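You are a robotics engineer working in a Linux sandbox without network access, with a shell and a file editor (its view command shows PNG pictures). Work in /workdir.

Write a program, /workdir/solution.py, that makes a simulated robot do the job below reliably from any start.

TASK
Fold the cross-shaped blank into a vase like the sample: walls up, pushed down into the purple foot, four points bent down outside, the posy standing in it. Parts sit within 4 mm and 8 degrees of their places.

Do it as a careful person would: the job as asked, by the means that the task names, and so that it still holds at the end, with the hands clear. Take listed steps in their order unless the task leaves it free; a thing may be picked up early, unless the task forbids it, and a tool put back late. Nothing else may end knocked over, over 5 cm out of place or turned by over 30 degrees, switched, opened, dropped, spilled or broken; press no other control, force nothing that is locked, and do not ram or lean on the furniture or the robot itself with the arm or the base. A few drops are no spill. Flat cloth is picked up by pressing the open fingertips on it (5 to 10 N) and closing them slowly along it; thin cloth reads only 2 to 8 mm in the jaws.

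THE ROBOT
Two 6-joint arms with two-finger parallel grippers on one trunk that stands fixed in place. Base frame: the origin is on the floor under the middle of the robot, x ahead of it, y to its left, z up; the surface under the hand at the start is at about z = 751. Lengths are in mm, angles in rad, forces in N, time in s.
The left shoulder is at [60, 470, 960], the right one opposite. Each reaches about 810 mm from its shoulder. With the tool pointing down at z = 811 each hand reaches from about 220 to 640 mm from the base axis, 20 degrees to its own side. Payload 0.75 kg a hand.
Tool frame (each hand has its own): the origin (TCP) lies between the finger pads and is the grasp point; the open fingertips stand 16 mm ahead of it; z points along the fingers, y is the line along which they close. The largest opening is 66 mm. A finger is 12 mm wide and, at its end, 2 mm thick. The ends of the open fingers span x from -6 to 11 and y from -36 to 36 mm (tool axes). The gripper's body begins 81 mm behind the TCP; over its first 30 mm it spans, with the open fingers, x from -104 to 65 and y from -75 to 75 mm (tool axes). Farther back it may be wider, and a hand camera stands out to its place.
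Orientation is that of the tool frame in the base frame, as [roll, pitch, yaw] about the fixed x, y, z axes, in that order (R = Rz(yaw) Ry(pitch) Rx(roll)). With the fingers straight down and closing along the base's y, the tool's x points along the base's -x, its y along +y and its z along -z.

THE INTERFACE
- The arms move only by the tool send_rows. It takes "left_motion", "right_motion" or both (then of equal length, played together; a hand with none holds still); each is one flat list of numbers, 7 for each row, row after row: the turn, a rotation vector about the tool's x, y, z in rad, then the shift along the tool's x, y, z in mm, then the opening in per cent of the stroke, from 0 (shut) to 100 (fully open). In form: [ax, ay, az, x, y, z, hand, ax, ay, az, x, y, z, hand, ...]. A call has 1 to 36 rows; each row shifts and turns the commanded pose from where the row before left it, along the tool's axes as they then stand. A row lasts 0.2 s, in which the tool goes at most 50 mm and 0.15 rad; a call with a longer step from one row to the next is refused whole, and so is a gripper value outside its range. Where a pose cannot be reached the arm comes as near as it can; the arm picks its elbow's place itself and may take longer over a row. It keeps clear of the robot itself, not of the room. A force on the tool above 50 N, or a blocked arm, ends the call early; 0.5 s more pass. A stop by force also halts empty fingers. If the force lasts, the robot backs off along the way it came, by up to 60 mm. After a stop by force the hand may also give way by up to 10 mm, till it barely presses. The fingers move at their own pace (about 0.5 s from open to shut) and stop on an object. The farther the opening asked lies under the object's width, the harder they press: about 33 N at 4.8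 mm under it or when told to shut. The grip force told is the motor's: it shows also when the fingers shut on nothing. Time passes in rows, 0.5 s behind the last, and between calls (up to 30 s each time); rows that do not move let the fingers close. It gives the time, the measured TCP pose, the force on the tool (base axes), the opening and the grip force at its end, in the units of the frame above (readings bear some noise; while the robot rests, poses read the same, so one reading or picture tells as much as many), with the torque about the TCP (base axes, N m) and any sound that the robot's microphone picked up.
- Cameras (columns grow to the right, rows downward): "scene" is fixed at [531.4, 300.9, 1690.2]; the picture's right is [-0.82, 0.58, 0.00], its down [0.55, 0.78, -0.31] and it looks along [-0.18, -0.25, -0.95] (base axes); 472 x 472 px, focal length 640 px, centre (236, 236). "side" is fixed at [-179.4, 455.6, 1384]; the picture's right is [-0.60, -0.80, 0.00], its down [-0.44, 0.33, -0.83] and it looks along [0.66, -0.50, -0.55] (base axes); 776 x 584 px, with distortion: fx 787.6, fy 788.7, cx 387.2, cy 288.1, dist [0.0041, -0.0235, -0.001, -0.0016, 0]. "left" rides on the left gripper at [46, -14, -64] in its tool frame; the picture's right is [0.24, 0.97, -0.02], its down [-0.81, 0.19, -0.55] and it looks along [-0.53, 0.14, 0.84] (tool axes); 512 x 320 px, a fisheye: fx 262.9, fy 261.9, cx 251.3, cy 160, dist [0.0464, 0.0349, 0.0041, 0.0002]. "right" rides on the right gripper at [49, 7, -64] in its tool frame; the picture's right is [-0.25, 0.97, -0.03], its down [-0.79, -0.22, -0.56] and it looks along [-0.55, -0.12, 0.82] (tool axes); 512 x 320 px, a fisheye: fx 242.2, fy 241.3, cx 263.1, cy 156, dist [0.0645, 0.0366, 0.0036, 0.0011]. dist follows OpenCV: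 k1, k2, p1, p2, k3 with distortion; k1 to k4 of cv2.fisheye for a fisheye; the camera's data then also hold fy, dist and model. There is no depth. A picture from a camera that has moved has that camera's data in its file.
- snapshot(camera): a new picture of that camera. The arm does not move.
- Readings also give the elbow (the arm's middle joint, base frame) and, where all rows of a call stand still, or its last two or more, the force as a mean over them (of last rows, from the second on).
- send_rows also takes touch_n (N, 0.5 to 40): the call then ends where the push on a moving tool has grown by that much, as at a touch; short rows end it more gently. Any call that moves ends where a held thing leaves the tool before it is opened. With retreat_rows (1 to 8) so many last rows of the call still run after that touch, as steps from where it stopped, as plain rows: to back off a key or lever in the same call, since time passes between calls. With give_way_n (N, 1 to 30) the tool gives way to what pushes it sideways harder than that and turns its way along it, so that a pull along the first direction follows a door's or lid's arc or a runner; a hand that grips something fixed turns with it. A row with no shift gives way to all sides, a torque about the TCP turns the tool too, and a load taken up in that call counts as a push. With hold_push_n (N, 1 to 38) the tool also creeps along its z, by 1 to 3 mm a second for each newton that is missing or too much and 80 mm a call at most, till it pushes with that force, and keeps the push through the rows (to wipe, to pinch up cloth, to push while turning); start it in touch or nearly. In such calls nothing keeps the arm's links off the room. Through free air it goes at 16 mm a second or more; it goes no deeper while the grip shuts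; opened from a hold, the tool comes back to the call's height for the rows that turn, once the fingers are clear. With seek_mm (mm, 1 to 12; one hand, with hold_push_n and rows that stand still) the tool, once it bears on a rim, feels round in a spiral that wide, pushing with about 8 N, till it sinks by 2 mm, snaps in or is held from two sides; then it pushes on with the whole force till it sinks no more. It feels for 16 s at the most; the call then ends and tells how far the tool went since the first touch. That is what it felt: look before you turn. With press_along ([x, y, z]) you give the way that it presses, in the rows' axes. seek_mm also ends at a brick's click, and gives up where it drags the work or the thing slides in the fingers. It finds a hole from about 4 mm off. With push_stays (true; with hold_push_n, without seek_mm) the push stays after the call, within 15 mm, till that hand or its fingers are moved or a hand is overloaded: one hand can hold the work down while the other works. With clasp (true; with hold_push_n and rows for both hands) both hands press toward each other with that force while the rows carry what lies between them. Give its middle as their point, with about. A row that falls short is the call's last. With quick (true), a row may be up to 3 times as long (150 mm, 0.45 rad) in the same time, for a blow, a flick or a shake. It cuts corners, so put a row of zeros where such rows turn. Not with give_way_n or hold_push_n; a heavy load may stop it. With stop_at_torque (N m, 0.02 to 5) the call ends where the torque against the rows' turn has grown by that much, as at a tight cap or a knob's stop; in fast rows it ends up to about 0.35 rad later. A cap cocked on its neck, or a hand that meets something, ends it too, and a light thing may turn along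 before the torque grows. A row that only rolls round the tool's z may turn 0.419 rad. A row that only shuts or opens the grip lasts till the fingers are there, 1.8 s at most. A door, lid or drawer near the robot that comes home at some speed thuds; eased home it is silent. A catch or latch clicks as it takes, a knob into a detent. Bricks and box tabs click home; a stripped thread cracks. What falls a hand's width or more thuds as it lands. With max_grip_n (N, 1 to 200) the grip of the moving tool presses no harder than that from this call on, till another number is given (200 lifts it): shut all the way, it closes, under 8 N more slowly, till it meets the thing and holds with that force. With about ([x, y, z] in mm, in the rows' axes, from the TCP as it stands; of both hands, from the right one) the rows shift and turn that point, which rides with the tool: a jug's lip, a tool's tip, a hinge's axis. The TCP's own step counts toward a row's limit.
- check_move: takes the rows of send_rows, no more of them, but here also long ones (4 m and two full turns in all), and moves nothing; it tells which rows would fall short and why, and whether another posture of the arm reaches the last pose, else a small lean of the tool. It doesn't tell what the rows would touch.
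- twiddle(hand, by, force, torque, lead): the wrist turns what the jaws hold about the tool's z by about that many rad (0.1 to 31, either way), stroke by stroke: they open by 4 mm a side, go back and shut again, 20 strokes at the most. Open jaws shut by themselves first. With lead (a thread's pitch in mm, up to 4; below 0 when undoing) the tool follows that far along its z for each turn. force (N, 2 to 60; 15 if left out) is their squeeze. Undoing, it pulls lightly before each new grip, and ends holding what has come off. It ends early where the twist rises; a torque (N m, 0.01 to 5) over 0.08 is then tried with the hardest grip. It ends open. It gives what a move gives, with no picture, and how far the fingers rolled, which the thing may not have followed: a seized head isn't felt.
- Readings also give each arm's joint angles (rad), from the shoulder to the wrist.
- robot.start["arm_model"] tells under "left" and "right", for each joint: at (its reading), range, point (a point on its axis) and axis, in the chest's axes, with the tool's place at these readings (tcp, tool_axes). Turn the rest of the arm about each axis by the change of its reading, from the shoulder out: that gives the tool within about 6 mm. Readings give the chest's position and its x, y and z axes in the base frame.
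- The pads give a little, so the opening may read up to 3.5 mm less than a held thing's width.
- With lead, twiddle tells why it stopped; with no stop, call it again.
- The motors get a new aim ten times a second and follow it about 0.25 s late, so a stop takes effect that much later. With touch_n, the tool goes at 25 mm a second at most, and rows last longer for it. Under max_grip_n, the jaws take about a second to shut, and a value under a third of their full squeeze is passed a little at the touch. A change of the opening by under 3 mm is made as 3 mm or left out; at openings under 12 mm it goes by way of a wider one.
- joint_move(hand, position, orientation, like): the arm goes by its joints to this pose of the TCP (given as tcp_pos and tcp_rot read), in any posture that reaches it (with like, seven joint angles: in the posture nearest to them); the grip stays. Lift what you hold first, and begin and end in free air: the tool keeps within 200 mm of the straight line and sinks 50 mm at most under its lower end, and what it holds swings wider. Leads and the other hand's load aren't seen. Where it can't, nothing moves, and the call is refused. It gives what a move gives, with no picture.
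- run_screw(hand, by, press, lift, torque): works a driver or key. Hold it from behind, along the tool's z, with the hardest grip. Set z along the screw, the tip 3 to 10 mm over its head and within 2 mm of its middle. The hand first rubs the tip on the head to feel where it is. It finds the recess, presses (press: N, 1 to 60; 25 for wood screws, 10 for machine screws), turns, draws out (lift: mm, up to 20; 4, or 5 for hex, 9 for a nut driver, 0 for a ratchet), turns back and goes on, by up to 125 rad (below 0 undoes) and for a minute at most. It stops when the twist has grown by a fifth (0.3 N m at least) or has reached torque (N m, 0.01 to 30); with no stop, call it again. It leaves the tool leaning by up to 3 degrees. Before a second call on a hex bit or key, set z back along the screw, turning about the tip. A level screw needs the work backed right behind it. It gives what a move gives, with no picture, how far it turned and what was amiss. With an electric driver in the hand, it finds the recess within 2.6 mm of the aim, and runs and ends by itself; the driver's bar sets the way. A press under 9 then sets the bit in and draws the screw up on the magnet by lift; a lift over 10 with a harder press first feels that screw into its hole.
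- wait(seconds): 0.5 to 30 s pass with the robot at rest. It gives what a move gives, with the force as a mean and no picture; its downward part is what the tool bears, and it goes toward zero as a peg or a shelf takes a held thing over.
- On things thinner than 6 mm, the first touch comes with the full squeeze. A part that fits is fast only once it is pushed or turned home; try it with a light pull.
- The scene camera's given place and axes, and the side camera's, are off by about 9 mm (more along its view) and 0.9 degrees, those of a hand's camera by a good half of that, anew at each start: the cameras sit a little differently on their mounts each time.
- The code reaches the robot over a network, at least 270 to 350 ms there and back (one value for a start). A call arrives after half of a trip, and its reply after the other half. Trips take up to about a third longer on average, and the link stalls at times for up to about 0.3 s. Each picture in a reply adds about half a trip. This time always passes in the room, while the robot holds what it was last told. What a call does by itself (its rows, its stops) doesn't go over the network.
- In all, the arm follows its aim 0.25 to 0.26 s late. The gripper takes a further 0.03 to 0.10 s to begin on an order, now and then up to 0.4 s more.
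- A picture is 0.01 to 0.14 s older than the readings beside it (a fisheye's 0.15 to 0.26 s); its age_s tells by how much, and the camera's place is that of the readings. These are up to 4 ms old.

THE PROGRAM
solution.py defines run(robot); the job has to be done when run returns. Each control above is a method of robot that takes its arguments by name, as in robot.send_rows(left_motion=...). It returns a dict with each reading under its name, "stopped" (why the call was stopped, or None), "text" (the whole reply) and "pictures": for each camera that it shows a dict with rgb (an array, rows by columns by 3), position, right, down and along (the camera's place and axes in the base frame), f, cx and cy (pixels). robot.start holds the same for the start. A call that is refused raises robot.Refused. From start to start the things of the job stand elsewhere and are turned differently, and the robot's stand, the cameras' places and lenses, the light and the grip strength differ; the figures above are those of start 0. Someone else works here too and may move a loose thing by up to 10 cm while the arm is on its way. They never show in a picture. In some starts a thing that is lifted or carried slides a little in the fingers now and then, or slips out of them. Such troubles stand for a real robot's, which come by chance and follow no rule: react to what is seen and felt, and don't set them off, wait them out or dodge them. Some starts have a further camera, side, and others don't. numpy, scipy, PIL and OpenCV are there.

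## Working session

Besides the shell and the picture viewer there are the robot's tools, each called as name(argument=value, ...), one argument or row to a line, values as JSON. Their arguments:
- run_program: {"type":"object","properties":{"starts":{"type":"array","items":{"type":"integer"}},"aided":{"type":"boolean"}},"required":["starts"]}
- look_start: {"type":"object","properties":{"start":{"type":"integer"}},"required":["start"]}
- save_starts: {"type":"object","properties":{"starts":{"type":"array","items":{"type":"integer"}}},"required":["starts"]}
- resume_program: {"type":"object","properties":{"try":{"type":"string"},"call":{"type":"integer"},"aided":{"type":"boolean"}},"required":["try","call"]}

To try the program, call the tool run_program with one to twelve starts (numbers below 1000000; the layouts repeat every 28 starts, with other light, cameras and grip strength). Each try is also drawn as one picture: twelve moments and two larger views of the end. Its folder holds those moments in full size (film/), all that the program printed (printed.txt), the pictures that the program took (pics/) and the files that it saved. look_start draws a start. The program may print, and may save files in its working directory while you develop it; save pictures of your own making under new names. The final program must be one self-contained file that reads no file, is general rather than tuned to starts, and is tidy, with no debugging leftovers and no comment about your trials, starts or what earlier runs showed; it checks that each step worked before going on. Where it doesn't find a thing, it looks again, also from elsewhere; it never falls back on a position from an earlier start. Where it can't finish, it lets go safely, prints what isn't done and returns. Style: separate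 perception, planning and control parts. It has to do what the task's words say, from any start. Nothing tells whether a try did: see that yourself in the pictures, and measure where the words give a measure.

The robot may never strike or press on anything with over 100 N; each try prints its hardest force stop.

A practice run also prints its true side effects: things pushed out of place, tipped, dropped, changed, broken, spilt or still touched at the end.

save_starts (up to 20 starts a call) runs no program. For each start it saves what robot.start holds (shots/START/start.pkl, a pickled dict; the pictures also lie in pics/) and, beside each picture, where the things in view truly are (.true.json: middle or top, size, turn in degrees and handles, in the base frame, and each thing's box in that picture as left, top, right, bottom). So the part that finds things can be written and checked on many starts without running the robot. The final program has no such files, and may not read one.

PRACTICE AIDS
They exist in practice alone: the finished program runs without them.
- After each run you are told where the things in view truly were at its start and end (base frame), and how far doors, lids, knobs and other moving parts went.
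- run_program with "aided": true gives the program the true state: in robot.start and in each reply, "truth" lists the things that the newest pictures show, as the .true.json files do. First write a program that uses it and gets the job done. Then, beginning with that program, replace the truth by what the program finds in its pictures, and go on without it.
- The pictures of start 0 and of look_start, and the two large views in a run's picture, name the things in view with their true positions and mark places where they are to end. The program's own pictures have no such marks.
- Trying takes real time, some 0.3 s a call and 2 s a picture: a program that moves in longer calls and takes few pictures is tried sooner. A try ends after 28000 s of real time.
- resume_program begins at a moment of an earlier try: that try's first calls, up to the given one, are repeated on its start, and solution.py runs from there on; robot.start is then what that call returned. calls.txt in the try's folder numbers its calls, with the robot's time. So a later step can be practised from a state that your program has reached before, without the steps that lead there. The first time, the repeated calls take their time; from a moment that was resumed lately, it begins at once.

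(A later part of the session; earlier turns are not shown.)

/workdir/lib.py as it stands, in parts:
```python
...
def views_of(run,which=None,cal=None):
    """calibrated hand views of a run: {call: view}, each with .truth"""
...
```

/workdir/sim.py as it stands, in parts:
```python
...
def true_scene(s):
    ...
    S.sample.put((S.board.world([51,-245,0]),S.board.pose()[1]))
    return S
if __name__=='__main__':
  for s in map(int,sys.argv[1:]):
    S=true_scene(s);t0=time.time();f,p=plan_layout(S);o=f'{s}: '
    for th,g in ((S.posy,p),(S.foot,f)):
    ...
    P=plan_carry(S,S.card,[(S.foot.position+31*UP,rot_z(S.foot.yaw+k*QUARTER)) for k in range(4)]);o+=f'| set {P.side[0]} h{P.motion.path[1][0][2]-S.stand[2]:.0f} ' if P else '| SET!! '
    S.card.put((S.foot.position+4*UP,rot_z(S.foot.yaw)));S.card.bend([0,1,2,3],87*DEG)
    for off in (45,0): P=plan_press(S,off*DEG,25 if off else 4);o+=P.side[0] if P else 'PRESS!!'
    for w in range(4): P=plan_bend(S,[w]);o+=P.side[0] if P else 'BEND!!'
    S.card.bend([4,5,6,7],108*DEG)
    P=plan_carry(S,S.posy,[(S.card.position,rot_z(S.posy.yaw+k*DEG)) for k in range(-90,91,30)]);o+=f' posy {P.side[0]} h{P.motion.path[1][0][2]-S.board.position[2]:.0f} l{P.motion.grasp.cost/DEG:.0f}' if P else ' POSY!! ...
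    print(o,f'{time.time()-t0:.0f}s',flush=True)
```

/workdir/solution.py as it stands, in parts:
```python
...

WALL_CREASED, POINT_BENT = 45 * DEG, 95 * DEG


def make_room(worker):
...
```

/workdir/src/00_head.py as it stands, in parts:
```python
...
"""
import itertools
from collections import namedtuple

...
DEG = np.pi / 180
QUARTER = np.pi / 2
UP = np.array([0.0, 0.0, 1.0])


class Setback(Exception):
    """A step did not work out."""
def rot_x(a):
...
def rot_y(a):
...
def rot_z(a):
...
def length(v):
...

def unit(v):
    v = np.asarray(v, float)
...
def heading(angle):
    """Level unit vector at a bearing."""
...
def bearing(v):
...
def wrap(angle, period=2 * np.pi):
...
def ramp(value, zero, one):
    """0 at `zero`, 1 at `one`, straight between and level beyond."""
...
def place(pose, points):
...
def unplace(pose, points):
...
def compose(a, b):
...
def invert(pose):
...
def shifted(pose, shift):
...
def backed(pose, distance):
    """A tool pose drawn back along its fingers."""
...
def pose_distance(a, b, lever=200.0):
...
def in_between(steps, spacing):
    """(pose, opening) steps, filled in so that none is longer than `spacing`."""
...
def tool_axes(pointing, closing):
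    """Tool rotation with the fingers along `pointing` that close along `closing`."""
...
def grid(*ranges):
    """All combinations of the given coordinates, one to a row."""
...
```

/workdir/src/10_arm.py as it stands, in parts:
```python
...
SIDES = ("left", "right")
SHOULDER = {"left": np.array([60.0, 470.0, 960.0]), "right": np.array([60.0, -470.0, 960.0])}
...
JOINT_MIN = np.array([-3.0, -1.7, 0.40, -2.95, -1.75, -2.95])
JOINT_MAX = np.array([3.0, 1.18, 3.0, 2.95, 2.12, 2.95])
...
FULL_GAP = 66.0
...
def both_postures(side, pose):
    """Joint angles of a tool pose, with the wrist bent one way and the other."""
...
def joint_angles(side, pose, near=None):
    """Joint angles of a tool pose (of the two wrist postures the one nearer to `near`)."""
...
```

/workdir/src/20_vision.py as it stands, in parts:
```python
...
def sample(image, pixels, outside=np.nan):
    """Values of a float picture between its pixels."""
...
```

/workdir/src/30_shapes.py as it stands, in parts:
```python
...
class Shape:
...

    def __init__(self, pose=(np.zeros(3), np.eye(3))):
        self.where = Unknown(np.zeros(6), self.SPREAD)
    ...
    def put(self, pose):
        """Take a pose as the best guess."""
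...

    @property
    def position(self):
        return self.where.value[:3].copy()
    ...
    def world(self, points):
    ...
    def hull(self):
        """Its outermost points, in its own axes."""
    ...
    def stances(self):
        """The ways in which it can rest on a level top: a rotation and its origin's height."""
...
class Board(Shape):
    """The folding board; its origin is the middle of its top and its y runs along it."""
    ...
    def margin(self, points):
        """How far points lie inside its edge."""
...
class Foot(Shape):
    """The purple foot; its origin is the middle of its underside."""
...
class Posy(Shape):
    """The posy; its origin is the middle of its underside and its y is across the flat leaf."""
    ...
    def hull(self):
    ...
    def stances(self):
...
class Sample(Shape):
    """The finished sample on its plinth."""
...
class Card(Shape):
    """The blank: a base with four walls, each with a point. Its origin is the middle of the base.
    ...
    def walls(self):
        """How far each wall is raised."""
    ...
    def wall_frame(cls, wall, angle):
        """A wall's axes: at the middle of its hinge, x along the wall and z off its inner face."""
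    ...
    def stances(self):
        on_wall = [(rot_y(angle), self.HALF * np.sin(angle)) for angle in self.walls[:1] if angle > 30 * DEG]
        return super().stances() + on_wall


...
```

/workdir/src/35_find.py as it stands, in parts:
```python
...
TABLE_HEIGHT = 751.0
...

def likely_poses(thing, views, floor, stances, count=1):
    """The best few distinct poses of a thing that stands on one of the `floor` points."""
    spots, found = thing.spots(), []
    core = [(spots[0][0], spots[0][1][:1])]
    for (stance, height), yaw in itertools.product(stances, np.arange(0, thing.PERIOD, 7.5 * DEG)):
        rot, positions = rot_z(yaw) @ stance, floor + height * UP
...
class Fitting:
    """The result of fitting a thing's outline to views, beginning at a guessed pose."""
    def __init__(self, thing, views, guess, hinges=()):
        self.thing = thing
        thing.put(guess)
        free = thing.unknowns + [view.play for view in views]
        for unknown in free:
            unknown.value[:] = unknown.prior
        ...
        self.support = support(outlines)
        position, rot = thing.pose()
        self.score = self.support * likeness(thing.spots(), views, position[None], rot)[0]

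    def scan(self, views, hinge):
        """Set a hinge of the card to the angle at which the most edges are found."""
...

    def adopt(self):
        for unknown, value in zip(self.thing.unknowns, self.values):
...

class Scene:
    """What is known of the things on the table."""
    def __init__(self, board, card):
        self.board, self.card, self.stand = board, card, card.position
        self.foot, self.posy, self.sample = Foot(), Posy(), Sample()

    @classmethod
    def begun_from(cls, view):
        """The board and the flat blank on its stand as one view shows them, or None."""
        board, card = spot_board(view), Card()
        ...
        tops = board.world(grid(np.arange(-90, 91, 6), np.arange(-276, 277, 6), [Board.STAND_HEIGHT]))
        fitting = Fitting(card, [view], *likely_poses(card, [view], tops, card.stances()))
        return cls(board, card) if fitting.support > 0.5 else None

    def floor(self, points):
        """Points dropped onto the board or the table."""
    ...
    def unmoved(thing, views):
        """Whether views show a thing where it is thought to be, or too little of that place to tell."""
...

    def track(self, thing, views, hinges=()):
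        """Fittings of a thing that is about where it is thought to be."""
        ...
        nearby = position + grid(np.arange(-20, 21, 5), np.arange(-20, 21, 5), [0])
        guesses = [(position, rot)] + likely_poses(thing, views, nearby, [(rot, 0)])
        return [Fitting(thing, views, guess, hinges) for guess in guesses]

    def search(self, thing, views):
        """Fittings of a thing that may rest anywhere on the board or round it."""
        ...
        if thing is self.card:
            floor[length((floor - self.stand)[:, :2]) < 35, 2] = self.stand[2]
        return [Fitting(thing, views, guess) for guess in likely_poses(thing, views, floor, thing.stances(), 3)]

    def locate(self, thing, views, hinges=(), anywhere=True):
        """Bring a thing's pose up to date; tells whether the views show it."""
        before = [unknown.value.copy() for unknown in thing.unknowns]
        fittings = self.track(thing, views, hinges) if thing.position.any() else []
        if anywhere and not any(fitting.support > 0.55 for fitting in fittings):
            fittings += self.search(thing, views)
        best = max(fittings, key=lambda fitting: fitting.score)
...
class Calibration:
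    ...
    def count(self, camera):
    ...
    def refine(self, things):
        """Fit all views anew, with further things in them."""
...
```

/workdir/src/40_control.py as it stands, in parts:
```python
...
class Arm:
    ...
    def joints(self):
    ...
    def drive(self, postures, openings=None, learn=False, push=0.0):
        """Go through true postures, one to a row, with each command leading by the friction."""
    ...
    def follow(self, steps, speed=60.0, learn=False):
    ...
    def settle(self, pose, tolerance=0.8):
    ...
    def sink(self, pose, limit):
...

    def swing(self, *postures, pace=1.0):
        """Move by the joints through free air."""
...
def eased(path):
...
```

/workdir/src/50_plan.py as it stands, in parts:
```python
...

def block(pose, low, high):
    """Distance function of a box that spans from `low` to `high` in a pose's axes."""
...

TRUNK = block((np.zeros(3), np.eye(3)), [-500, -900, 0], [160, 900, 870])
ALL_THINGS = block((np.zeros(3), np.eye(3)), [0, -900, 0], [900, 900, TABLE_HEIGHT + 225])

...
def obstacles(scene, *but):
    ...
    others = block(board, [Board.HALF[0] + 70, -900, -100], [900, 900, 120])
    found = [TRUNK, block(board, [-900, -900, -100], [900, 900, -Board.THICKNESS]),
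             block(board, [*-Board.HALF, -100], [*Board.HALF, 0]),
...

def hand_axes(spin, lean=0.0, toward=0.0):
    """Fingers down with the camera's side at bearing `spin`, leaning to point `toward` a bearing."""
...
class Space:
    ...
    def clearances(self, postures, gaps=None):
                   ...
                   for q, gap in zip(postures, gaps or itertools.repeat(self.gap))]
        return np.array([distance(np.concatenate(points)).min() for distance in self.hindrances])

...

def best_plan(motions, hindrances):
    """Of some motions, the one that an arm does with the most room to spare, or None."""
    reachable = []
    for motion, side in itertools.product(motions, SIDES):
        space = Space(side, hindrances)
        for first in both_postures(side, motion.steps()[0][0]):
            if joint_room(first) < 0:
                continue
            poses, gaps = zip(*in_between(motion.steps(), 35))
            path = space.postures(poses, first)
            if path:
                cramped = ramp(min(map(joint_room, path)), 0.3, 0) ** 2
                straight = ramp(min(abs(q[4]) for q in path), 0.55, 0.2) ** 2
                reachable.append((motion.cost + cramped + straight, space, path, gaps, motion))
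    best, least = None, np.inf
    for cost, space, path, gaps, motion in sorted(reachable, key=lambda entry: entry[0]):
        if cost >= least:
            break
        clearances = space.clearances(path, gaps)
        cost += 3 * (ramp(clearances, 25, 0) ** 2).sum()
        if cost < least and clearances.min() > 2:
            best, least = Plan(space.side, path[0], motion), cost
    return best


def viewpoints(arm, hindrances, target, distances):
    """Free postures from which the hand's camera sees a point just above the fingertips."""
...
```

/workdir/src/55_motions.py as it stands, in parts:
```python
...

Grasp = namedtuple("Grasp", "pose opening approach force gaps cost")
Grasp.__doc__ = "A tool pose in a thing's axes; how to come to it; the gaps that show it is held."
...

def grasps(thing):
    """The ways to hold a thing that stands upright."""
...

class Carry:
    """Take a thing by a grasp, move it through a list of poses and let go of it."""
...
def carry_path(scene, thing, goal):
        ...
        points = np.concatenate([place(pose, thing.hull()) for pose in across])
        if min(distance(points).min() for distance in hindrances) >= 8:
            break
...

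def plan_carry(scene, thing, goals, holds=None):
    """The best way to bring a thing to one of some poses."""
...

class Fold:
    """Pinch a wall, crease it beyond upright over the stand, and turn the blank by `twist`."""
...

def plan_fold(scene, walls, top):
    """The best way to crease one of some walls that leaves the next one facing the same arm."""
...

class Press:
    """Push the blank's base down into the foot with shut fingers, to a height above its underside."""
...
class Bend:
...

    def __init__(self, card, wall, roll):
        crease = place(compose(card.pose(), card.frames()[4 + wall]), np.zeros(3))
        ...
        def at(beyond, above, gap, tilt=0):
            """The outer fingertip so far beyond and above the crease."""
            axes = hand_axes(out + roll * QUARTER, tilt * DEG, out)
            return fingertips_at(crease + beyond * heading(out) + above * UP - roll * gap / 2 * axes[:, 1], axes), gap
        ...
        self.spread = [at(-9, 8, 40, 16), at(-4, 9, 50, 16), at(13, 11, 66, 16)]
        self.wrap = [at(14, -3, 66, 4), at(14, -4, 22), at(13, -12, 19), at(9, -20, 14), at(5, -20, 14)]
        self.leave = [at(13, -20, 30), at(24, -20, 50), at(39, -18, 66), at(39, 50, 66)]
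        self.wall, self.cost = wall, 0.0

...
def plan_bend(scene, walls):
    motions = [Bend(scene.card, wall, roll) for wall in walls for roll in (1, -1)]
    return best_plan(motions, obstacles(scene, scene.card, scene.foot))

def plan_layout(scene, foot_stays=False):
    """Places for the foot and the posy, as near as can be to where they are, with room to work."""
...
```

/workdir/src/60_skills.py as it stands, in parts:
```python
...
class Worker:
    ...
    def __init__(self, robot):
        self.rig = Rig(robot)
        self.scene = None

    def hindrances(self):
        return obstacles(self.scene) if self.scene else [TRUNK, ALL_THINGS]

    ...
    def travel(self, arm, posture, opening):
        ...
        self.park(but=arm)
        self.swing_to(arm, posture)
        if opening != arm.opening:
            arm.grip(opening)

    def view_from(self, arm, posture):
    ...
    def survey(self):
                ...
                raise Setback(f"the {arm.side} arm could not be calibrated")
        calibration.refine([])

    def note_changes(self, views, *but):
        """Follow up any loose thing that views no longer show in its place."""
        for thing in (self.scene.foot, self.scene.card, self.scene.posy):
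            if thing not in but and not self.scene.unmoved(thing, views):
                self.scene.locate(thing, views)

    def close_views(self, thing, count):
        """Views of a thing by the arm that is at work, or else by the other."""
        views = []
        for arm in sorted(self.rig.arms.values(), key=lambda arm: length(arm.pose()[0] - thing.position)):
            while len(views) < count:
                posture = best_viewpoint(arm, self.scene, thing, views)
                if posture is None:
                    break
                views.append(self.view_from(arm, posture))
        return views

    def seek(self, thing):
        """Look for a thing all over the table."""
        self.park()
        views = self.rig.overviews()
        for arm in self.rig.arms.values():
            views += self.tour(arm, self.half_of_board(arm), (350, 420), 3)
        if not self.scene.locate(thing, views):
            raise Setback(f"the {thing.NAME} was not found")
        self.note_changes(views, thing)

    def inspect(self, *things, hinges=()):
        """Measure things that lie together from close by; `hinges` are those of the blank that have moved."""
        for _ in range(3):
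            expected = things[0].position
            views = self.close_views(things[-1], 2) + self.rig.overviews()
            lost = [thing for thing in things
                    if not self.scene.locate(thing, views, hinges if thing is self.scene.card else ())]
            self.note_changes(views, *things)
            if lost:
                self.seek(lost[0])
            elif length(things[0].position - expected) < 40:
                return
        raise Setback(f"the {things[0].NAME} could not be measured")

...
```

View /workdir/v/a.png

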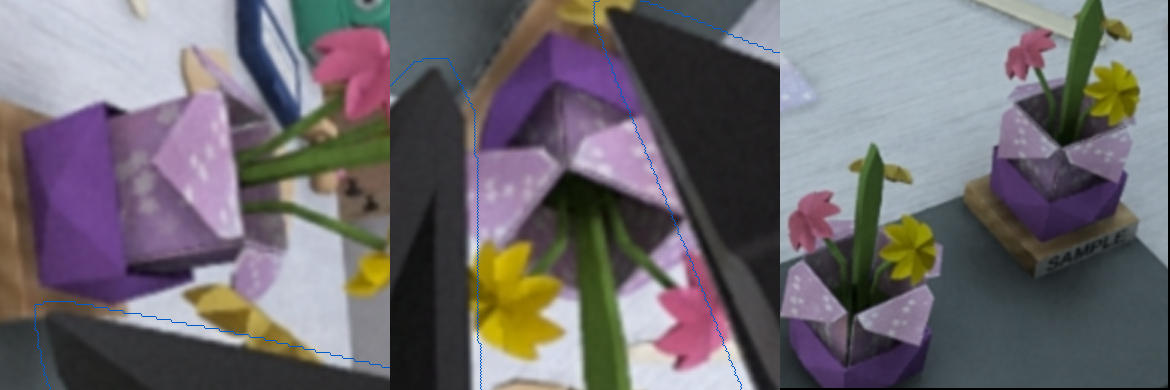

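```bash
cd /workdir && python - <<'E'
p='src/35_find.py';s=open(p).read()
s=s.replace('''def likely_poses(thing, views, floor, stances, count=1):
    """The best few distinct poses of a thing that stands on one of the `floor` points."""''','''def likely_poses(thing, views, floor, stances, sweep, count=1):
    """The best few distinct poses of a thing on one of the `floor` points, turned within `sweep`."""''')
s=s.replace("np.arange(0, thing.PERIOD, 7.5 * DEG)","np.arange(-sweep / 2, sweep / 2, 7.5 * DEG)")
s=s.replace("tops, card.stances()))","tops, card.stances(), QUARTER))").replace("nearby, [(rot, 0)])","nearby, [(rot, 0)], thing.PERIOD)")
s=s.replace('''        return [Fitting(thing, views, guess) for guess in likely_poses(thing, views, floor, thing.stances(), 3)]
''','''        guesses = likely_poses(thing, views, floor, thing.stances(), 2 * np.pi, 3)
        return [Fitting(thing, views, guess, hinges) for guess in guesses]
''').replace("def search(self, thing, views):","def search(self, thing, views, hinges):").replace("def track(self, thing, views, hinges=()):","def track(self, thing, views, hinges):")
s=s.replace('''            floor[length((floor - self.stand)[:, :2]) < 35, 2] = self.stand[2]
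''','''            for top in (self.stand, self.foot.position + 25 * UP):
                floor[length((floor - top)[:, :2]) < 35, 2] = top[2]
''')
s=s.replace('''        self.foot, self.posy, self.sample = Foot(), Posy(), Sample()
''','''        self.foot, self.posy, self.sample = Foot(), Posy(), Sample()
        self.loose = (self.foot, self.card, self.posy)
        # Things that must be measured again, each with those of its hinges that may have moved.
        self.doubtful = {}
''')
a=s.index('    def locate(');b=s.index('# ====',a)
s=s[:a]+'''    def locate(self, thing, views, anywhere=True):
        """Bring a thing's pose up to date, with what stands in it; tells whether the views show it."""
        hinges, pose = self.doubtful.get(thing, ()), thing.pose()
        contents = self.together(thing)[1:] if thing is self.foot else []
        before = [unknown.value.copy() for unknown in thing.unknowns]
        fittings = self.track(thing, views, hinges) if thing.position.any() else []
        if anywhere and not any(fitting.support > 0.6 for fitting in fittings):
            thing.restore(before)
            fittings += self.search(thing, views, hinges)
        best = max(fittings, key=lambda fitting: fitting.score)
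        self.last = best
        found = best.support > 0.45
        thing.restore(best.values if found else before)
        for content in contents:
            content.put(compose(thing.pose(), compose(invert(pose), content.pose())))
        return found

    def in_foot(self, thing):
        x, y, z = unplace(self.foot.pose(), thing.position)
        return bool(thing.position.any()) and np.hypot(x, y) < 15 and z < Foot.HEIGHT + 8

    def together(self, thing):
        """The things that form one piece with a thing, the foot first."""
        piece = [other for other in self.loose if self.in_foot(other)]
        return piece if thing in piece else [thing]

    def doubt(self, thing, hinges=()):
        self.doubtful[thing] = sorted({*self.doubtful.get(thing, ()), *hinges})


'''+s[b:]
a=s.index('    def adopt(');b=s.index('class Scene')
s=s[:a].rstrip()+'\n\n\n'+s[b:]
s=s.replace('''        self.thing = thing
        thing.put(guess)
''','''        self.thing = thing
        before = [unknown.value.copy() for unknown in thing.unknowns]
        thing.put(guess)
''').replace('''position[None], rot)[0]
''','''position[None], rot)[0]
        thing.restore(before)
''')
s=s.replace('''        before = [unknown.value.copy() for unknown in thing.unknowns]
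        fittings = self.track''','''        fittings = self.track''').replace('''            thing.restore(before)
            fittings +=''','''            fittings +=''').replace('''        found = best.support > 0.45
        thing.restore(best.values if found else before)
''','''        if best.support < 0.45:
            return False
        thing.restore(best.values)
''').replace('''content.pose())))
        return found''','''content.pose())))
        return True''')
s=s.replace('''        return cls(board, card) if fitting''','''        card.put(fitting.pose)
        return cls(board, card) if fitting''').replace("        position, rot = thing.pose()\n        self.score","        position, rot = self.pose = thing.pose()\n        self.score")
open(p,'w').write(s)

p='src/30_shapes.py';s=open(p).read()
s=s.replace('''    @property
    def position(self):''','''    def restore(self, values):
        for unknown, value in zip(self.unknowns, values):
            unknown.value[:] = unknown.prior[:] = value

    @property
    def position(self):''')
s=s.replace('''        on_wall = [(rot_y(angle), self.HALF * np.sin(angle)) for angle in self.walls[:1] if angle > 30 * DEG]
        return super().stances() + on_wall
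''','''        tilts = (0, 20 * DEG, max(self.walls.min(), 10 * DEG))
        return [(rot_y(tilt) @ rot_z(wall * QUARTER), self.HALF * np.sin(tilt))
                for tilt in tilts for wall in range(4 if tilt and np.ptp(self.walls) > 20 * DEG else 1)]
''')
open(p,'w').write(s)

p='src/50_plan.py';s=open(p).read()
s=s.replace('''def block(pose''','''Obstacle = namedtuple("Obstacle", "distance margin", defaults=[25])


def block(pose''')
s=s.replace("TRUNK = block((np.zeros(3), np.eye(3)), [-500, -900, 0], [160, 900, 870])","TRUNK = Obstacle(block(ORIGIN, [-500, -900, 0], [160, 900, 870]))")
s=s.replace("ALL_THINGS = block((np.zeros(3), np.eye(3)), [0, -900, 0], [900, 900, TABLE_HEIGHT + 225])","ALL_THINGS = Obstacle(block(ORIGIN, [0, -900, 0], [900, 900, TABLE_HEIGHT + 225]))")
a=s.index('    found = [TRUNK, block');b=s.index('def hand_axes')
s=s[:a]+'''    found = [TRUNK, Obstacle(block(board, [-900, -900, -100], [900, 900, -Board.THICKNESS]), 6),
             Obstacle(block(board, [*-Board.HALF, -100], [*Board.HALF, 0]), 6),
             Obstacle(column((scene.stand, board[1]), 1.3 * Board.STAND_HALF, -100, -2), 6),
             # Other things stand beyond the board: a place to be shunned, but not forbidden.
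             Obstacle(lambda points: np.maximum(20 + others(points) / 5, 8))]
    for thing in (*scene.loose, scene.sample):
        if not thing.position.any():
            found.append(Obstacle(block(board, [-150, -340, 0], [150, 340, Sample.HEIGHT])))
        elif thing not in but:
            found.append(Obstacle(nearest(bulk(thing))))
    return found


def clearances(hindrances, points):
    return np.array([obstacle.distance(points).min() for obstacle in hindrances])


'''+s[b:]
s=s.replace("return np.array([distance(np.concatenate(points)).min() for distance in self.hindrances])","return clearances(self.hindrances, np.concatenate(points))")
a=s.index('def best_plan');b=s.index('def viewpoints')
s=s[:a]+'''def best_plan(motions, hindrances):
    """Of some motions, the one that an arm does with the most room to spare, or None."""
    best, least = None, np.inf
    margins = np.array([obstacle.margin for obstacle in hindrances])
    for motion, side in itertools.product(sorted(motions, key=lambda motion: motion.cost), SIDES):
        space, steps = Space(side, hindrances), motion.steps()
        for first in both_postures(side, steps[0][0]):
            if motion.cost >= least or not space.postures([pose for pose, _ in steps], first):
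                continue
            poses, gaps = zip(*in_between(steps, 35))
            path = space.postures(poses, first)
            if not path:
                continue
            cost = (motion.cost + ramp(min(map(joint_room, path)), 0.3, 0) ** 2
                    + ramp(min(abs(q[4]) for q in path), 0.55, 0.2) ** 2)
            if cost < least:
                spare = space.clearances(path, gaps)
                cost += 3 * (ramp(spare, margins, 0) ** 2).sum()
                if cost < least and spare.min() > 2:
                    best, least = Plan(side, path[0], motion), cost
    return best


'''+s[b:]
open(p,'w').write(s)
p='src/00_head.py';s=open(p).read()
s=s.replace("UP = np.array([0.0, 0.0, 1.0])\n","UP = np.array([0.0, 0.0, 1.0])\nORIGIN = (np.zeros(3), np.eye(3))\n")
s=s.replace('''def unit(v):''','''def apart(a, b):
    """Level distance between points."""
    return length((a - b)[..., :2])


def unit(v):''')
open(p,'w').write(s)
p='src/30_shapes.py';s=open(p).read();s=s.replace("pose=(np.zeros(3), np.eye(3))","pose=ORIGIN");open(p,'w').write(s)

p='src/55_motions.py';s=open(p).read()
a=s.index('def grasps(');b=s.index('class Carry')
s=s[:a]+'''def wall_grasps(card):
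    return [Grasp(compose(Card.wall_frame(wall, angle), wall_hold(roll, skew)), 34, 75, 200, (-1, 2), 2 * abs(skew))
            for wall, angle in enumerate(card.walls) if angle > 25 * DEG
            for roll in (1, -1) for skew in np.array([0, 20, -20]) * DEG]


def rim_grasps():
    holds = [(fingertips_at([31.5, 0, 23], rot_y(-7 * DEG) @ rot_x(lean) @ tool_axes(-UP, [roll, 0, 0])), lean)
             for roll in (1, -1) for lean in np.array([0, 20, -20, 40, -40]) * DEG]
    return [Grasp(compose((np.zeros(3), rot_z(wall * QUARTER)), hold), 26, 45, 15, (1, 13), abs(lean))
            for hold, lean in holds for wall in range(4)]


def leaf_grasps(leans, across=0.0):
    """Grasps of the posy's leaf above the flowers: by its faces, or (a quarter turn across) by its edges."""
    return [Grasp(backed(fingertips_at(149 * UP, rot_z(across) @ rot_y(lean) @ tool_axes(-UP, [0, roll, 0])), -8),
                  24 + 8 * across, 55, 15 + 10 * abs(lean), (0.8, 17), abs(lean) + 0.3 * across)
            for roll in (1, -1) for lean in np.array(leans) * DEG]


def stump_grasps(posy):
    """Grasps from above of a posy that lies."""
    along = bearing(posy.pose()[1][:, 2])
    holds = [(backed(fingertips_at(posy.world(22 * UP), hand_axes(along + half, lean, along)), -9), lean)
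             for half in (0, np.pi) for lean in np.array([0, 15, 30, 45]) * DEG]
    return [Grasp(compose(invert(posy.pose()), hold), FULL_GAP, 60, 20, (38, 50), lean) for hold, lean in holds]


'''+s[b:]
s=s.replace("if min(distance(points).min() for distance in hindrances) >= 8:","if clearances(hindrances, points).min() >= 8:")
a=s.index('def plan_carry(');b=s.index('class Fold')
s=s[:a]+'''def plan_carry(scene, thing, grasps, goals):
    """The best way to bring a thing to one of some (pose, cost) goals."""
    paths = [(carry_path(scene, thing, pose), cost) for pose, cost in goals]
    return best_plan([Carry(grasp, *path) for grasp in grasps for path in paths], obstacles(scene, thing))


def upright_goals(position, yaw, twists):
    return [((position, rot_z(yaw + twist)), 0.4 * abs(twist)) for twist in np.array(twists) * DEG]


def plan_foot_move(scene, position):
    """The best way to move the foot; a corner toward the nearer shoulder eases the work on it."""
    shoulder = min(SHOULDER.values(), key=lambda point: apart(point, position))
    twist = np.clip(wrap(bearing(shoulder - position) + 45 * DEG - scene.foot.yaw, QUARTER), -15 * DEG, 15 * DEG)
    return plan_carry(scene, scene.foot, rim_grasps(), upright_goals(position, scene.foot.yaw + twist, [0]))


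def plan_posy_move(scene, position):
    """The best way to stand the posy at a position; if it lies too far off, to lay it nearer first."""
    posy = scene.posy
    goals = upright_goals(position, posy.yaw, range(-120, 121, 30))
    if posy.lean < 30 * DEG:
        return plan_carry(scene, posy, leaf_grasps(range(-60, 61, 15)), goals)
    leans = (-75, -60, -45, 45, 60, 75)
    return (plan_carry(scene, posy, leaf_grasps(leans) + leaf_grasps(leans, QUARTER), goals)
            or plan_carry(scene, posy, stump_grasps(posy), nearer_beds(scene)))


def nearer_beds(scene):
    """Free poses in which a lying posy has its leaf well within reach."""
    posy, beds = scene.posy, []
    others = [part for thing in (scene.foot, scene.card, scene.sample) for part in bulk(thing)]
    for spot in scene.floor(posy.position + grid(range(-120, 121, 30), range(-120, 121, 30), [0])):
        for twist in np.arange(-90, 91, 15) * DEG:
            pose = spot + (Posy.RADIUS + 1) * UP, rot_z(twist) @ posy.pose()[1]
            points = place(pose, posy.hull())
            room = min(min(part(points).min() for part in others), apart(points, scene.stand).min() - 35)
            if room > 25 and unplace(scene.board.pose(), points)[:, 0].min() > -Board.HALF[0]:
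                reach = min(apart(place(pose, 210 * UP), point) for point in SHOULDER.values())
                beds.append((pose, (max(reach, 500) - 500 - min(scene.board.margin(points).min(), 0)) / 50))
    return sorted(beds, key=lambda bed: bed[1])[:12]


'''+s[b:]
a=s.index('def plan_fold(');b=s.index('class Press')
s=s[:a]+'''def handy_bearing(scene):
    """The way that a flat wall should face to be taken: about toward the board's free end."""
    shoulder = min(SHOULDER.values(), key=lambda point: apart(point, scene.stand))
    along = scene.board.yaw + QUARTER
    free_end = along + np.pi * (heading(along) @ (scene.stand - scene.board.position) < 0)
    in_reach = bearing(shoulder - scene.stand) - np.sign(shoulder[1]) * 48 * DEG
    return free_end + 0.5 * wrap(in_reach - free_end)


def plan_fold(scene, walls):
    """The best way to crease one of some walls that leaves another one handy."""
    facing = wrap(scene.card.yaw + np.arange(4) * QUARTER - handy_bearing(scene))
    motions = []
    for wall, twist in itertools.product(walls, np.arange(-105, 106, 15) * DEG):
        amiss = min((abs(wrap(facing[other] + twist)) for other in walls if other != wall), default=0)
        top = 105 if scene.card.walls[wall] < 30 * DEG else 115
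        for roll, skew in itertools.product((1, -1), np.array([0, 15, -15, 30, -30]) * DEG):
            if abs(facing[wall]) < 100 * DEG:
                motions.append(Fold(scene, wall, roll, skew, top, twist))
                motions[-1].cost += 8 * amiss ** 2
    return best_plan(motions, obstacles(scene, scene.card))


def plan_return_to_stand(scene, walls):
    """The best way to put the blank on its stand with one of some walls handy."""
    goals = [goal for wall in walls
             for goal in upright_goals(scene.stand + UP, handy_bearing(scene) - wall * QUARTER, [0, 15, -15])]
    return plan_carry(scene, scene.card, wall_grasps(scene.card), goals)


def plan_setting(scene):
    """The best way to set the creased blank into the mouth of the foot."""
    yaw = scene.card.yaw + wrap(scene.foot.yaw - scene.card.yaw, QUARTER)
    goals = upright_goals(scene.foot.position + 31 * UP, yaw, [0, 90, -90])
    return plan_carry(scene, scene.card, wall_grasps(scene.card), goals)


'''+s[b:]
s=s.replace("def __init__(self, card, wall, roll):","def __init__(self, card, wall, roll, slant, lean):")
a=s.index('            axes = hand_axes(out + roll');b=s.index('        self.wrap =')
s=s[:a]+'''            axes = hand_axes(out + roll * QUARTER, tilt * DEG, out) @ rot_y(lean)
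            tip = crease + beyond * heading(out) + above * UP + 23 * lean * heading(out + roll * QUARTER)
            return fingertips_at(tip - roll * gap / 2 * axes[:, 1], axes), gap

        self.enter = [at(-22, 50, 14), at(-22, 4, 14, slant)]
        self.spread = [at(-9, slant / 2, 40, slant), at(-4, slant / 2 + 1, 50, slant), at(13, slant / 2 + 3, 66, slant)]
'''+s[b:]
s=s.replace("self.wall, self.cost = wall, 0.0","self.wall, self.cost = wall, 0.3 * (16 - slant) + 4 * abs(lean)")
s=s.replace("motions = [Bend(scene.card, wall, roll) for wall in walls for roll in (1, -1)]","motions = [Bend(scene.card, *way) for way in itertools.product(walls, (1, -1), (16, 10), (0, 15 * DEG, -15 * DEG))]")
a=s.index('def plan_layout(')
s=s[:a]+'''def plan_layout(scene):
    """Places for the foot and the posy with room to work, as near as can be to where they are."""
    def choices(thing):
        spots = scene.board.world(grid(np.arange(-64, 65, 8), np.arange(-248, 249, 8), [0]))
        spots = np.vstack([thing.position, spots])
        way = length(spots - thing.position)
        return spots, 0.05 * way + 12 * (way > 0)

    def short(spots, other, wanted):
        return np.maximum(wanted - apart(spots, other), 0)

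    def beyond(spots, other, allowed):
        return np.maximum(apart(spots, other) - allowed, 0)

    card, foot, posy = scene.card, scene.foot, scene.posy
    on_stand = 131 if card.walls.min() < WALL_CREASED else 40 if scene.in_foot(card) else 115
    feet, foot_cost = choices(foot)
    foot_cost += (2 * np.maximum(36 - scene.board.margin(feet), 0) + short(feet, scene.stand, on_stand + 52)
                  + 0.5 * short(feet, scene.sample.position, 175))
    posies, posy_cost = choices(posy)
    posy_cost += short(posies, scene.stand, on_stand + 38) + short(posies, scene.sample.position, 125)
    foot_cost[1:] += 1e6 * scene.in_foot(card)
    posy_cost[0] += 1e6 * (posy.lean > 30 * DEG)
    feet = feet[:, None]
    reach = np.min([beyond(feet, point, 530) + beyond(posies, point, 650) for point in SHOULDER.values()], axis=0)
    in_the_way = np.minimum(short(feet, posy.position, 110), short(posies, foot.position, 110))
    cost = foot_cost[:, None] + posy_cost + reach + in_the_way + 0.7 * short(feet, posies, 165)
    i, j = np.unravel_index(cost.argmin(), cost.shape)
    return feet[i, 0], posies[j]


'''
s=s.replace('''Grasp = namedtuple''','''WALL_CREASED, POINT_BENT = 45 * DEG, 95 * DEG

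Grasp = namedtuple''')
open(p,'w').write(s)

p='src/60_skills.py';s=open(p).read()
s=s.replace('''        self.scene = None

    def hindrances''','''        self.scene = None
        self.last_alarm = ORIGIN

    def hindrances''')
s=s.replace('''        self.swing_to(arm, posture)
        if opening != arm.opening:
            arm.grip(opening)
''','''        arm.opening = min(arm.opening, opening)
        self.swing_to(arm, posture)
        if abs(opening - arm.gap) > 3:
            arm.grip(opening)
''')
a=s.index('    def note_changes')
s=s[:a]+'''    def note_changes(self, views, *but):
        """Follow up any loose thing that views no longer show in its place."""
        for thing in self.scene.loose:
            if thing not in but and not self.scene.unmoved(thing, views):
                self.scene.doubt(thing)
                self.scene.locate(thing, views)

    def close_views(self, thing, count):
        """Views of a thing by the arm that is at work, or else by the other."""
        views = []
        for arm in sorted(self.rig.arms.values(), key=lambda arm: length(arm.pose()[0] - thing.position)):
            while len(views) < count:
                posture = best_viewpoint(arm, self.scene, thing, views)
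                if posture is None:
                    break
                views.append(self.view_from(arm, posture))
        return views

    def seek(self, thing):
        """Look for a thing all over the table."""
        self.park()
        views = self.rig.overviews()
        for arm in self.rig.arms.values():
            views += self.tour(arm, self.half_of_board(arm), (350, 420), 3)
        self.note_changes(views, thing)
        if not self.scene.locate(thing, views):
            raise Setback(f"the {thing.NAME} was not found")

    def inspect(self, thing):
        """Measure a thing, and what forms one piece with it, from close by."""
        scene, things, expected = self.scene, self.scene.together(thing), thing.position
        views = self.close_views(things[-1], 2) + self.rig.overviews()
        lost = [part for part in things if not scene.locate(part, views)]
        self.note_changes(views, *things)
        if lost:
            self.seek(lost[0])
        if length(thing.position - expected) < (10 if lost else 50):
            for part in things:
                scene.doubtful.pop(part, None)

    def refresh(self):
        """Make sure of where all things are."""
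        for _ in range(8):
            if not self.scene.doubtful:
                return
            self.inspect(next(iter(self.scene.doubtful)))
        raise Setback("the things could not be measured")

    def approach(self, plan, thing):
        """Go to the start of a motion on a thing, and make sure that the thing is still there."""
        if not plan:
            raise Setback(f"neither arm has a free way to the {thing.NAME}")
        arm, (pose, opening) = self.rig.arms[plan.side], plan.motion.steps()[0]
        self.travel(arm, plan.posture, opening)
        arm.settle(pose, 2)
        views = [arm.look(), *self.rig.overviews()]
        self.note_changes(views, *self.scene.together(thing))
        if not self.scene.unmoved(thing, views) and pose_distance(thing.pose(), self.last_alarm, 30) > 3:
            self.last_alarm = thing.pose()
            self.note_changes(views)
        if self.scene.doubtful:
            raise Setback("something was moved")
        self.scene.doubt(thing)
        return arm, plan.motion

    def carry(self, plan, thing, into=None):
        """Pick a thing up and set it down at the end of its planned path, which may lie in another thing."""
        arm, carry = self.approach(plan, thing)
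        grasp, way = carry.grasp, [(pose, 0) for pose, _ in carry.steps()[1:-2]]
        arm.move(way[0][0], 40)
        arm.grip(0, grasp.force, rows=7)
        if not grasp.gaps[0] <= arm.gap <= grasp.gaps[1]:
            raise Setback(f"the fingers missed the {thing.NAME}")
        arm.follow(way[1:], 70)
        down = self.aim(arm, thing, carry, into)
        if down:
            arm.move(shifted(down, carry.path[-2][0] - carry.path[-1][0]), 30)
            arm.follow([(down, 0)], 30)
        else:
            arm.follow(way[::-1], 50)
        thing.put(carry.path[-1 if down else 0])
        arm.grip(grasp.opening, 200)
        arm.follow([(backed(arm.pose(), grasp.approach), grasp.opening)], 50)

    def aim(self, arm, thing, carry, into):
        """The tool pose that sets a held thing down, as it now sits in the hand; None if its goal has gone."""
        scene, goal = self.scene, carry.path[-1]
        thing.put(compose(arm.pose(), invert(carry.grasp.pose)))
        views = [arm.look(), *self.rig.overviews()]
        if not scene.locate(thing, views, anywhere=False) and not scene.unmoved(thing, views):
            return None
        self.note_changes(views, thing)
        crowding = [other for other in scene.doubtful if other is not thing and apart(other.position, goal[0]) < 90]
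        if into in scene.doubtful or crowding:
            return None
        return compose(goal, compose(invert(thing.pose()), arm.pose()))

    def withdraw(self):
        """Let go, draw the hands back from whatever they touch, and park the arms."""
        for arm in self.rig.arms.values():
            if self.scene and arm.pose()[0][2] < self.scene.board.position[2] + 270:
                arm.grip(max(arm.opening, min(arm.gap + 14, FULL_GAP)), 200)
                arm.back_off(80)
        if self.scene:
            self.note_changes(self.rig.overviews())
        self.park()


'''
open(p,'w').write(s)
p='src/40_control.py';s=open(p).read()
s=s.replace('''    def swing(self''','''    def back_off(self, distance):
        """Draw the tool back along its fingers, as far as the joints allow."""
        start, path = self.pose(), [self.joints()]
        for way in np.arange(10, distance + 1, 10):
            path.append(np.clip(joint_angles(self.side, backed(start, way), path[-1]), JOINT_MIN, JOINT_MAX))
        self.drive(eased(path))

    def swing(self''')
open(p,'w').write(s)
E
cat > src/70_job.py <<'E'
# ======================================================================================
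# The job: each stage has a check on what was measured, and an action toward it
# ======================================================================================

def flat_walls(scene):
    return list(np.flatnonzero(scene.card.walls < WALL_CREASED))


def upright_points(scene):
    return list(np.flatnonzero(scene.card.points < POINT_BENT))


def height_in_foot(scene, thing):
    return thing.position[2] - scene.foot.position[2]


def has_room(scene):
    if scene.in_foot(scene.posy):
        return True
    foot_place, posy_place = plan_layout(scene)
    return apart(foot_place, scene.foot.position) + apart(posy_place, scene.posy.position) == 0


def is_set(scene):
    card, foot = scene.card, scene.foot
    return (scene.in_foot(card) and apart(card.position, foot.position) < 7 and card.lean < 15 * DEG
            and abs(wrap(card.yaw - foot.yaw, QUARTER)) < 10 * DEG)


def is_seated(scene):
    return is_set(scene) and height_in_foot(scene, scene.card) < Foot.SEAT + 2.5 and scene.card.lean < 5 * DEG


def is_planted(scene):
    posy = scene.posy
    return (scene.in_foot(posy) and height_in_foot(scene, posy) < Foot.SEAT + 4
            and apart(posy.world(150 * UP), scene.foot.position) < 12)


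def make_room(worker):
    """Move the foot to where it stands firm and within reach, or the posy clear of the work."""
    scene, foot, posy = worker.scene, worker.scene.foot, worker.scene.posy
    foot_place, posy_place = plan_layout(scene)
    moves = [(apart(foot_place, posy.position), foot, foot_place, plan_foot_move),
             (apart(posy_place, foot.position), posy, posy_place, plan_posy_move)]
    for room, thing, position, planner in sorted(moves, key=lambda move: -move[0]):
        plan = room > 80 and apart(position, thing.position) > 0 and planner(scene, position)
        if plan:
            return worker.carry(plan, thing)
    raise Setback("no room could be made")


def raise_wall(worker):
    """Crease one wall so far that it stays up when it is let go."""
    scene, card = worker.scene, worker.scene.card
    plan = apart(card.position, scene.stand) < 35 and card.lean < 5 * DEG and plan_fold(scene, flat_walls(scene))
    if not plan:
        return worker.carry(plan_return_to_stand(scene, flat_walls(scene)), card)
    arm, fold = worker.approach(plan, card)
    scene.doubt(card, [fold.wall])
    arm.follow(fold.reach[1:], 50, learn=True)
    arm.follow(fold.close, 25)
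    arm.grip(0, 200)
    arm.follow(fold.crease, 80)
    card.bend(fold.wall, 57 * DEG)
    worker.rig.call("wait", seconds=8)
    arm.follow(fold.ease, 100, learn=True)
    card.put(fold.result)
    arm.grip(fold.leave[0][1])
    arm.follow(fold.leave[1:])


def set_in_foot(worker):
    worker.carry(plan_setting(worker.scene), worker.scene.card, into=worker.scene.foot)


def push_down(worker):
    """Press the base in: first with the hand across the corners, where the closing walls miss it."""
    scene, card = worker.scene, worker.scene.card
    begun = height_in_foot(scene, card) < 29 and card.walls.mean() > 73 * DEG
    offset, depth = (0, Foot.SEAT) if begun else (45 * DEG, 23)
    arm, press = worker.approach(plan_press(scene, offset, depth), card)
    arm.move(press.near)
    arm.sink(press.bottom, 15)
    card.put((scene.foot.position + depth * UP, rot_z(card.yaw)))
    card.bend(range(4), (88 if begun else 80) * DEG)
    scene.doubt(card, range(4))
    arm.follow([(press.above, 0)])


def bend_point(worker):
    """Bend one point down outside and hold it flat until its crease has set."""
    scene, card = worker.scene, worker.scene.card
    arm, bend = worker.approach(plan_bend(scene, upright_points(scene)), card)
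    scene.doubt(card, [4 + bend.wall, 4 + (bend.wall + 2) % 4])
    arm.move(bend.enter[-1][0], tolerance=1.0)
    arm.follow(bend.spread, 5)
    arm.follow(bend.wrap, 15)
    arm.grip(0, 200)
    worker.rig.call("wait", seconds=18)
    card.bend(4 + bend.wall, 107 * DEG)
    arm.grip(bend.leave[0][1])
    arm.follow(bend.leave[1:], 25)


def plant_posy(worker):
    scene = worker.scene
    seat = np.array([*(scene.card.position + scene.foot.position)[:2] / 2, scene.foot.position[2] + Foot.SEAT - 1])
    worker.carry(plan_posy_move(scene, seat), scene.posy, into=scene.foot)


Stage = namedtuple("Stage", "result done action tries")
PREPARATION = Stage("room to work", has_room, make_room, 9)
STAGES = (Stage("walls up", lambda scene: not flat_walls(scene), raise_wall, 14),
          Stage("blank set in the foot", is_set, set_in_foot, 6),
          Stage("blank pushed down", is_seated, push_down, 7),
          Stage("four points bent down", lambda scene: not upright_points(scene), bend_point, 10),
          Stage("posy standing in the vase", is_planted, plant_posy, 5))


def next_stage(scene, tried):
    """The first stage that is not done and still has tries; none that needs a blank in the foot without it."""
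    for stage in (PREPARATION, *STAGES):
        if not stage.done(scene):
            if tried.count(stage) < stage.tries:
                return stage
            if stage is not PREPARATION and not is_set(scene):
                break
    return None


def work(worker):
    """Measure, act toward the next stage, and recover from setbacks, until nothing is left to try."""
    tried = []
    for _ in range(16):
        try:
            if not worker.calibrated:
                worker.survey()
            worker.refresh()
            while stage := next_stage(worker.scene, tried):
                tried.append(stage)
                stage.action(worker)
                worker.refresh()
            return
        except Setback as setback:
            print(f"Setback: {setback}.")
            with contextlib.suppress(Setback):
                worker.withdraw()


def run(robot):
    worker = Worker(robot)
    work(worker)
    with contextlib.suppress(Setback):
        worker.park()
    missing = [stage.result for stage in STAGES if not (worker.calibrated and stage.done(worker.scene))]
    print("Not done: " + "; ".join(missing) + "." if missing else "The vase is finished.")
E
python - <<'E'
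p='/workdir/src/60_skills.py';s=open(p).read()
s=s.replace("        self.scene = None\n        self.last_alarm","        self.scene, self.calibrated = None, False\n        self.last_alarm")
s=s.replace("        calibration.refine([])\n","        calibration.refine([])\n        self.calibrated = True\n")
s=s.replace("if self.scene and arm.pose()[0][2]","if self.calibrated and arm.pose()[0][2]").replace("        if self.scene:\n            self.note_changes","        if self.calibrated:\n            self.note_changes")
open(p,'w').write(s)
p='/workdir/src/00_head.py';s=open(p).read();s=s.replace("import itertools\n","import contextlib\nimport itertools\n");open(p,'w').write(s)
p='/workdir/sim.py';s=open(p).read()
a=s.index("    S=true_scene(s);t0");b=s.index("    S.card.put((S.foot.position+4")
s=s[:a]+'''    S=true_scene(s);t0=time.time();o=f'{s}: '
    class W:
        scene=S
        def carry(s,P,th,into=None):
            global o
            if not P: o+=f'{th.NAME}!! ';raise Setback()
            g=P.motion.path[-1];o+=f'{th.NAME[0]}{length(g[0]-th.position):.0f}{P.side[0]}h{P.motion.path[1][0][2]-th.position[2]:.0f} ';th.put(g)
    try:
        for _ in range(5):
            if has_room(S): break
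            make_room(W())
    except Setback: o+='ROOM!! '
    f,p=S.foot.position,S.posy.position
    o+=f'[fp{length(f-p):.0f} fs{length(f-S.sample.position):.0f} fc{length((f-S.stand)[:2]):.0f} r{min(length((f-SHOULDER[k])[:2]) for k in SIDES):.0f}] '
    try:
      for _ in range(8):
        if not flat_walls(S): break
        P=plan_fold(S,flat_walls(S))
        if not P: W().carry(plan_return_to_stand(S,flat_walls(S)),S.card);continue
        m=P.motion;out=wrap(S.card.yaw+m.wall*QUARTER);y=S.card.yaw;S.card.put(m.result);sk=round(wrap(bearing(-m.close[-1][0][1][:,2])-out)/DEG)
        o+=f'{P.side[0]}{out/DEG:.0f}{"s"+str(sk) if sk else ""} ';S.card.bend(m.wall,58*DEG)
      W().carry(plan_setting(S),S.card)
    except Setback: pass
'''+s[b:]
s=s.replace("P=plan_bend(S,[w]);o+=P.side[0] if P else 'BEND!!'","P=plan_bend(S,[w]);o+=P.side[0]+'*'*int(P.motion.cost>0) if P else 'BEND!!'")
s=s.replace("P=plan_carry(S,S.posy,[(S.card.position,rot_z(S.posy.yaw+k*DEG)) for k in range(-90,91,30)])","P=plan_posy_move(S,S.card.position)")
s=s.replace("    return S\n","""    S.loose=(S.foot,S.card,S.posy);S.doubtful={}
    if s==27:
        vs=list(views_of('021_start27').values())[14:];S.posy=Posy();S.locate(S.posy,vs);S.loose=(S.foot,S.card,S.posy)
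    return S
""")
open(p,'w').write(s)
E
bash par.sh sim.py
```

```text
0: p130rh12 f36rh12 [fp165 fs197 fc211 r529] l99 l84 l84 l84 b211lh20 rrrrrr posy r h88 l0 2s
1: p68rh12 f141rh12 [fp167 fs216 fc189 r528] l94 l94 l94 l94 b189lh20 rrrrrr posy r h88 l0 4s
2: p152rh60 f105rh12 p142rh12 [fp169 fs130 fc343 r531] blank!! rrr*BEND!!r*BEND!! posy r h88 l45 4s
3: p68rh12 f28rh12 [fp165 fs221 fc185 r530] l79 l79 l79 l79 b185lh20 rrrrrr posy r h88 l0 4s
4: p45rh12 f34rh12 [fp165 fs213 fc194 r529] l93 l78 l78 l78 b194lh20 rrrrrr posy r h88 l0 4s
5: p25rh12 f79rh12 [fp165 fs189 fc212 r530] l84 l84 l84 l84 b212lh20 rrrrrr posy r h88 l0 4s
6: p56rh12 [fp167 fs221 fc183 r506] l95 l80 l80 l80 b183lh20 rrrrrr posy r h88 l0 4s
7: p20rh52 [fp179 fs183 fc223 r487] l68s16 l83 l113 l113 b223lh20 rrrrrr posy r h88 l0 5s
8: p44rh12 f155rh12 [fp168 fs242 fc197 r530] l98 l83 l83 l83 b197lh20 rrlrlr posy r h88 l0 3s
9: p86rh12 f111rh12 [fp165 fs211 fc193 r530] l100 l85 l85 l85 b193lh20 rrrrrr posy r h88 l0 4s
10: p64rh12 [fp165 fs217 fc191 r477] l107 l77 l77 l77 b191lh20 rrrrr*r posy r h88 l0 3s
11: [fp145 fs232 fc195 r447] l68 l83 l83 l83 b195lh44 rrrrrr posy r h88 l30 4s
12: f59rh12 [fp159 fs181 fc224 r530] l104 l89 l89 l89 b224lh20 rrrrrr posy r h88 l0 4s
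13: p40rh12 f39rh12 [fp165 fs181 fc228 r519] l75s16 l90 l90 l90 b228lh20 rrrrrr posy r h88 l0 2s
14: p62rh12 f37rh12 [fp165 fs181 fc216 r530] l97 l82 l82 l82 b216lh20 rrrrrr posy r h88 l0 5s
15: p61rh12 f37rh12 [fp168 fs202 fc194 r529] l96 l81 l81 l81 b194lh20 rrrrrr posy r h88 l0 4s
16: p165rh12 f26rh12 [fp165 fs221 fc184 r436] l81 l66 l66 l66 b184lh20 rrrrrr posy r h88 l0 4s
45: f48rh12 [fp157 fs173 fc229 r533] l105 l75 l75 l75 b229lh20 rrrrrr posy r h88 l0 3s
18: p23rh12 f60rh44 [fp165 fs205 fc195 r530] l104 l74 l74 l74 b195lh20 rrrrrr posy r h88 l0 4s
19: p80rh12 f123lh12 [fp165 fs226 fc185 r528] l87 l102 l102 l102 b185lh20 rrrrrr posy r h88 l0 4s
20: f58lh12 [fp163 fs221 fc185 r501] l111 l96 l96 l96 b185lh20 llllll posy l h88 l15 2s
21: f158rh12 p83lh12 [fp165 fs176 fc269 r421] l107 l77 l77 l77 b269lh76 rrrrrr posy r h88 l30 4s
22: f68rh12 [fp162 fs195 fc252 r528] l78 l93 l93 l93 b252lh20 rrrrrr posy r h88 l0 3s
23: p61rh12 f111rh12 [fp169 fs242 fc184 r523] l84 l99 l99 l99 b184lh20 rrlrlr posy r h88 l0 3s
24: p43rh12 [fp165 fs232 fc176 r514] l111 l96 l96 l96 b176lh20 rrrrrr posy r h88 l0 3s
25: p49rh12 f91rh12 [fp169 fs242 fc184 r525] l113 l98 l98 l98 b184lh20 rrrrrr posy r h88 l0 2s
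26: p46rh12 f90rh12 [fp165 fs218 fc191 r529] l96 l96 l96 l96 b191lh20 rrrrrr posy r h88 l0 4s
27: f39rh12 p124rh21 p0rh12 p0rh12 p0rh12 [fp116 fs176 fc266 r440] l66 l96 l96 l96 b266lh20 rrrrrr* posy l h36 l30 13s
```

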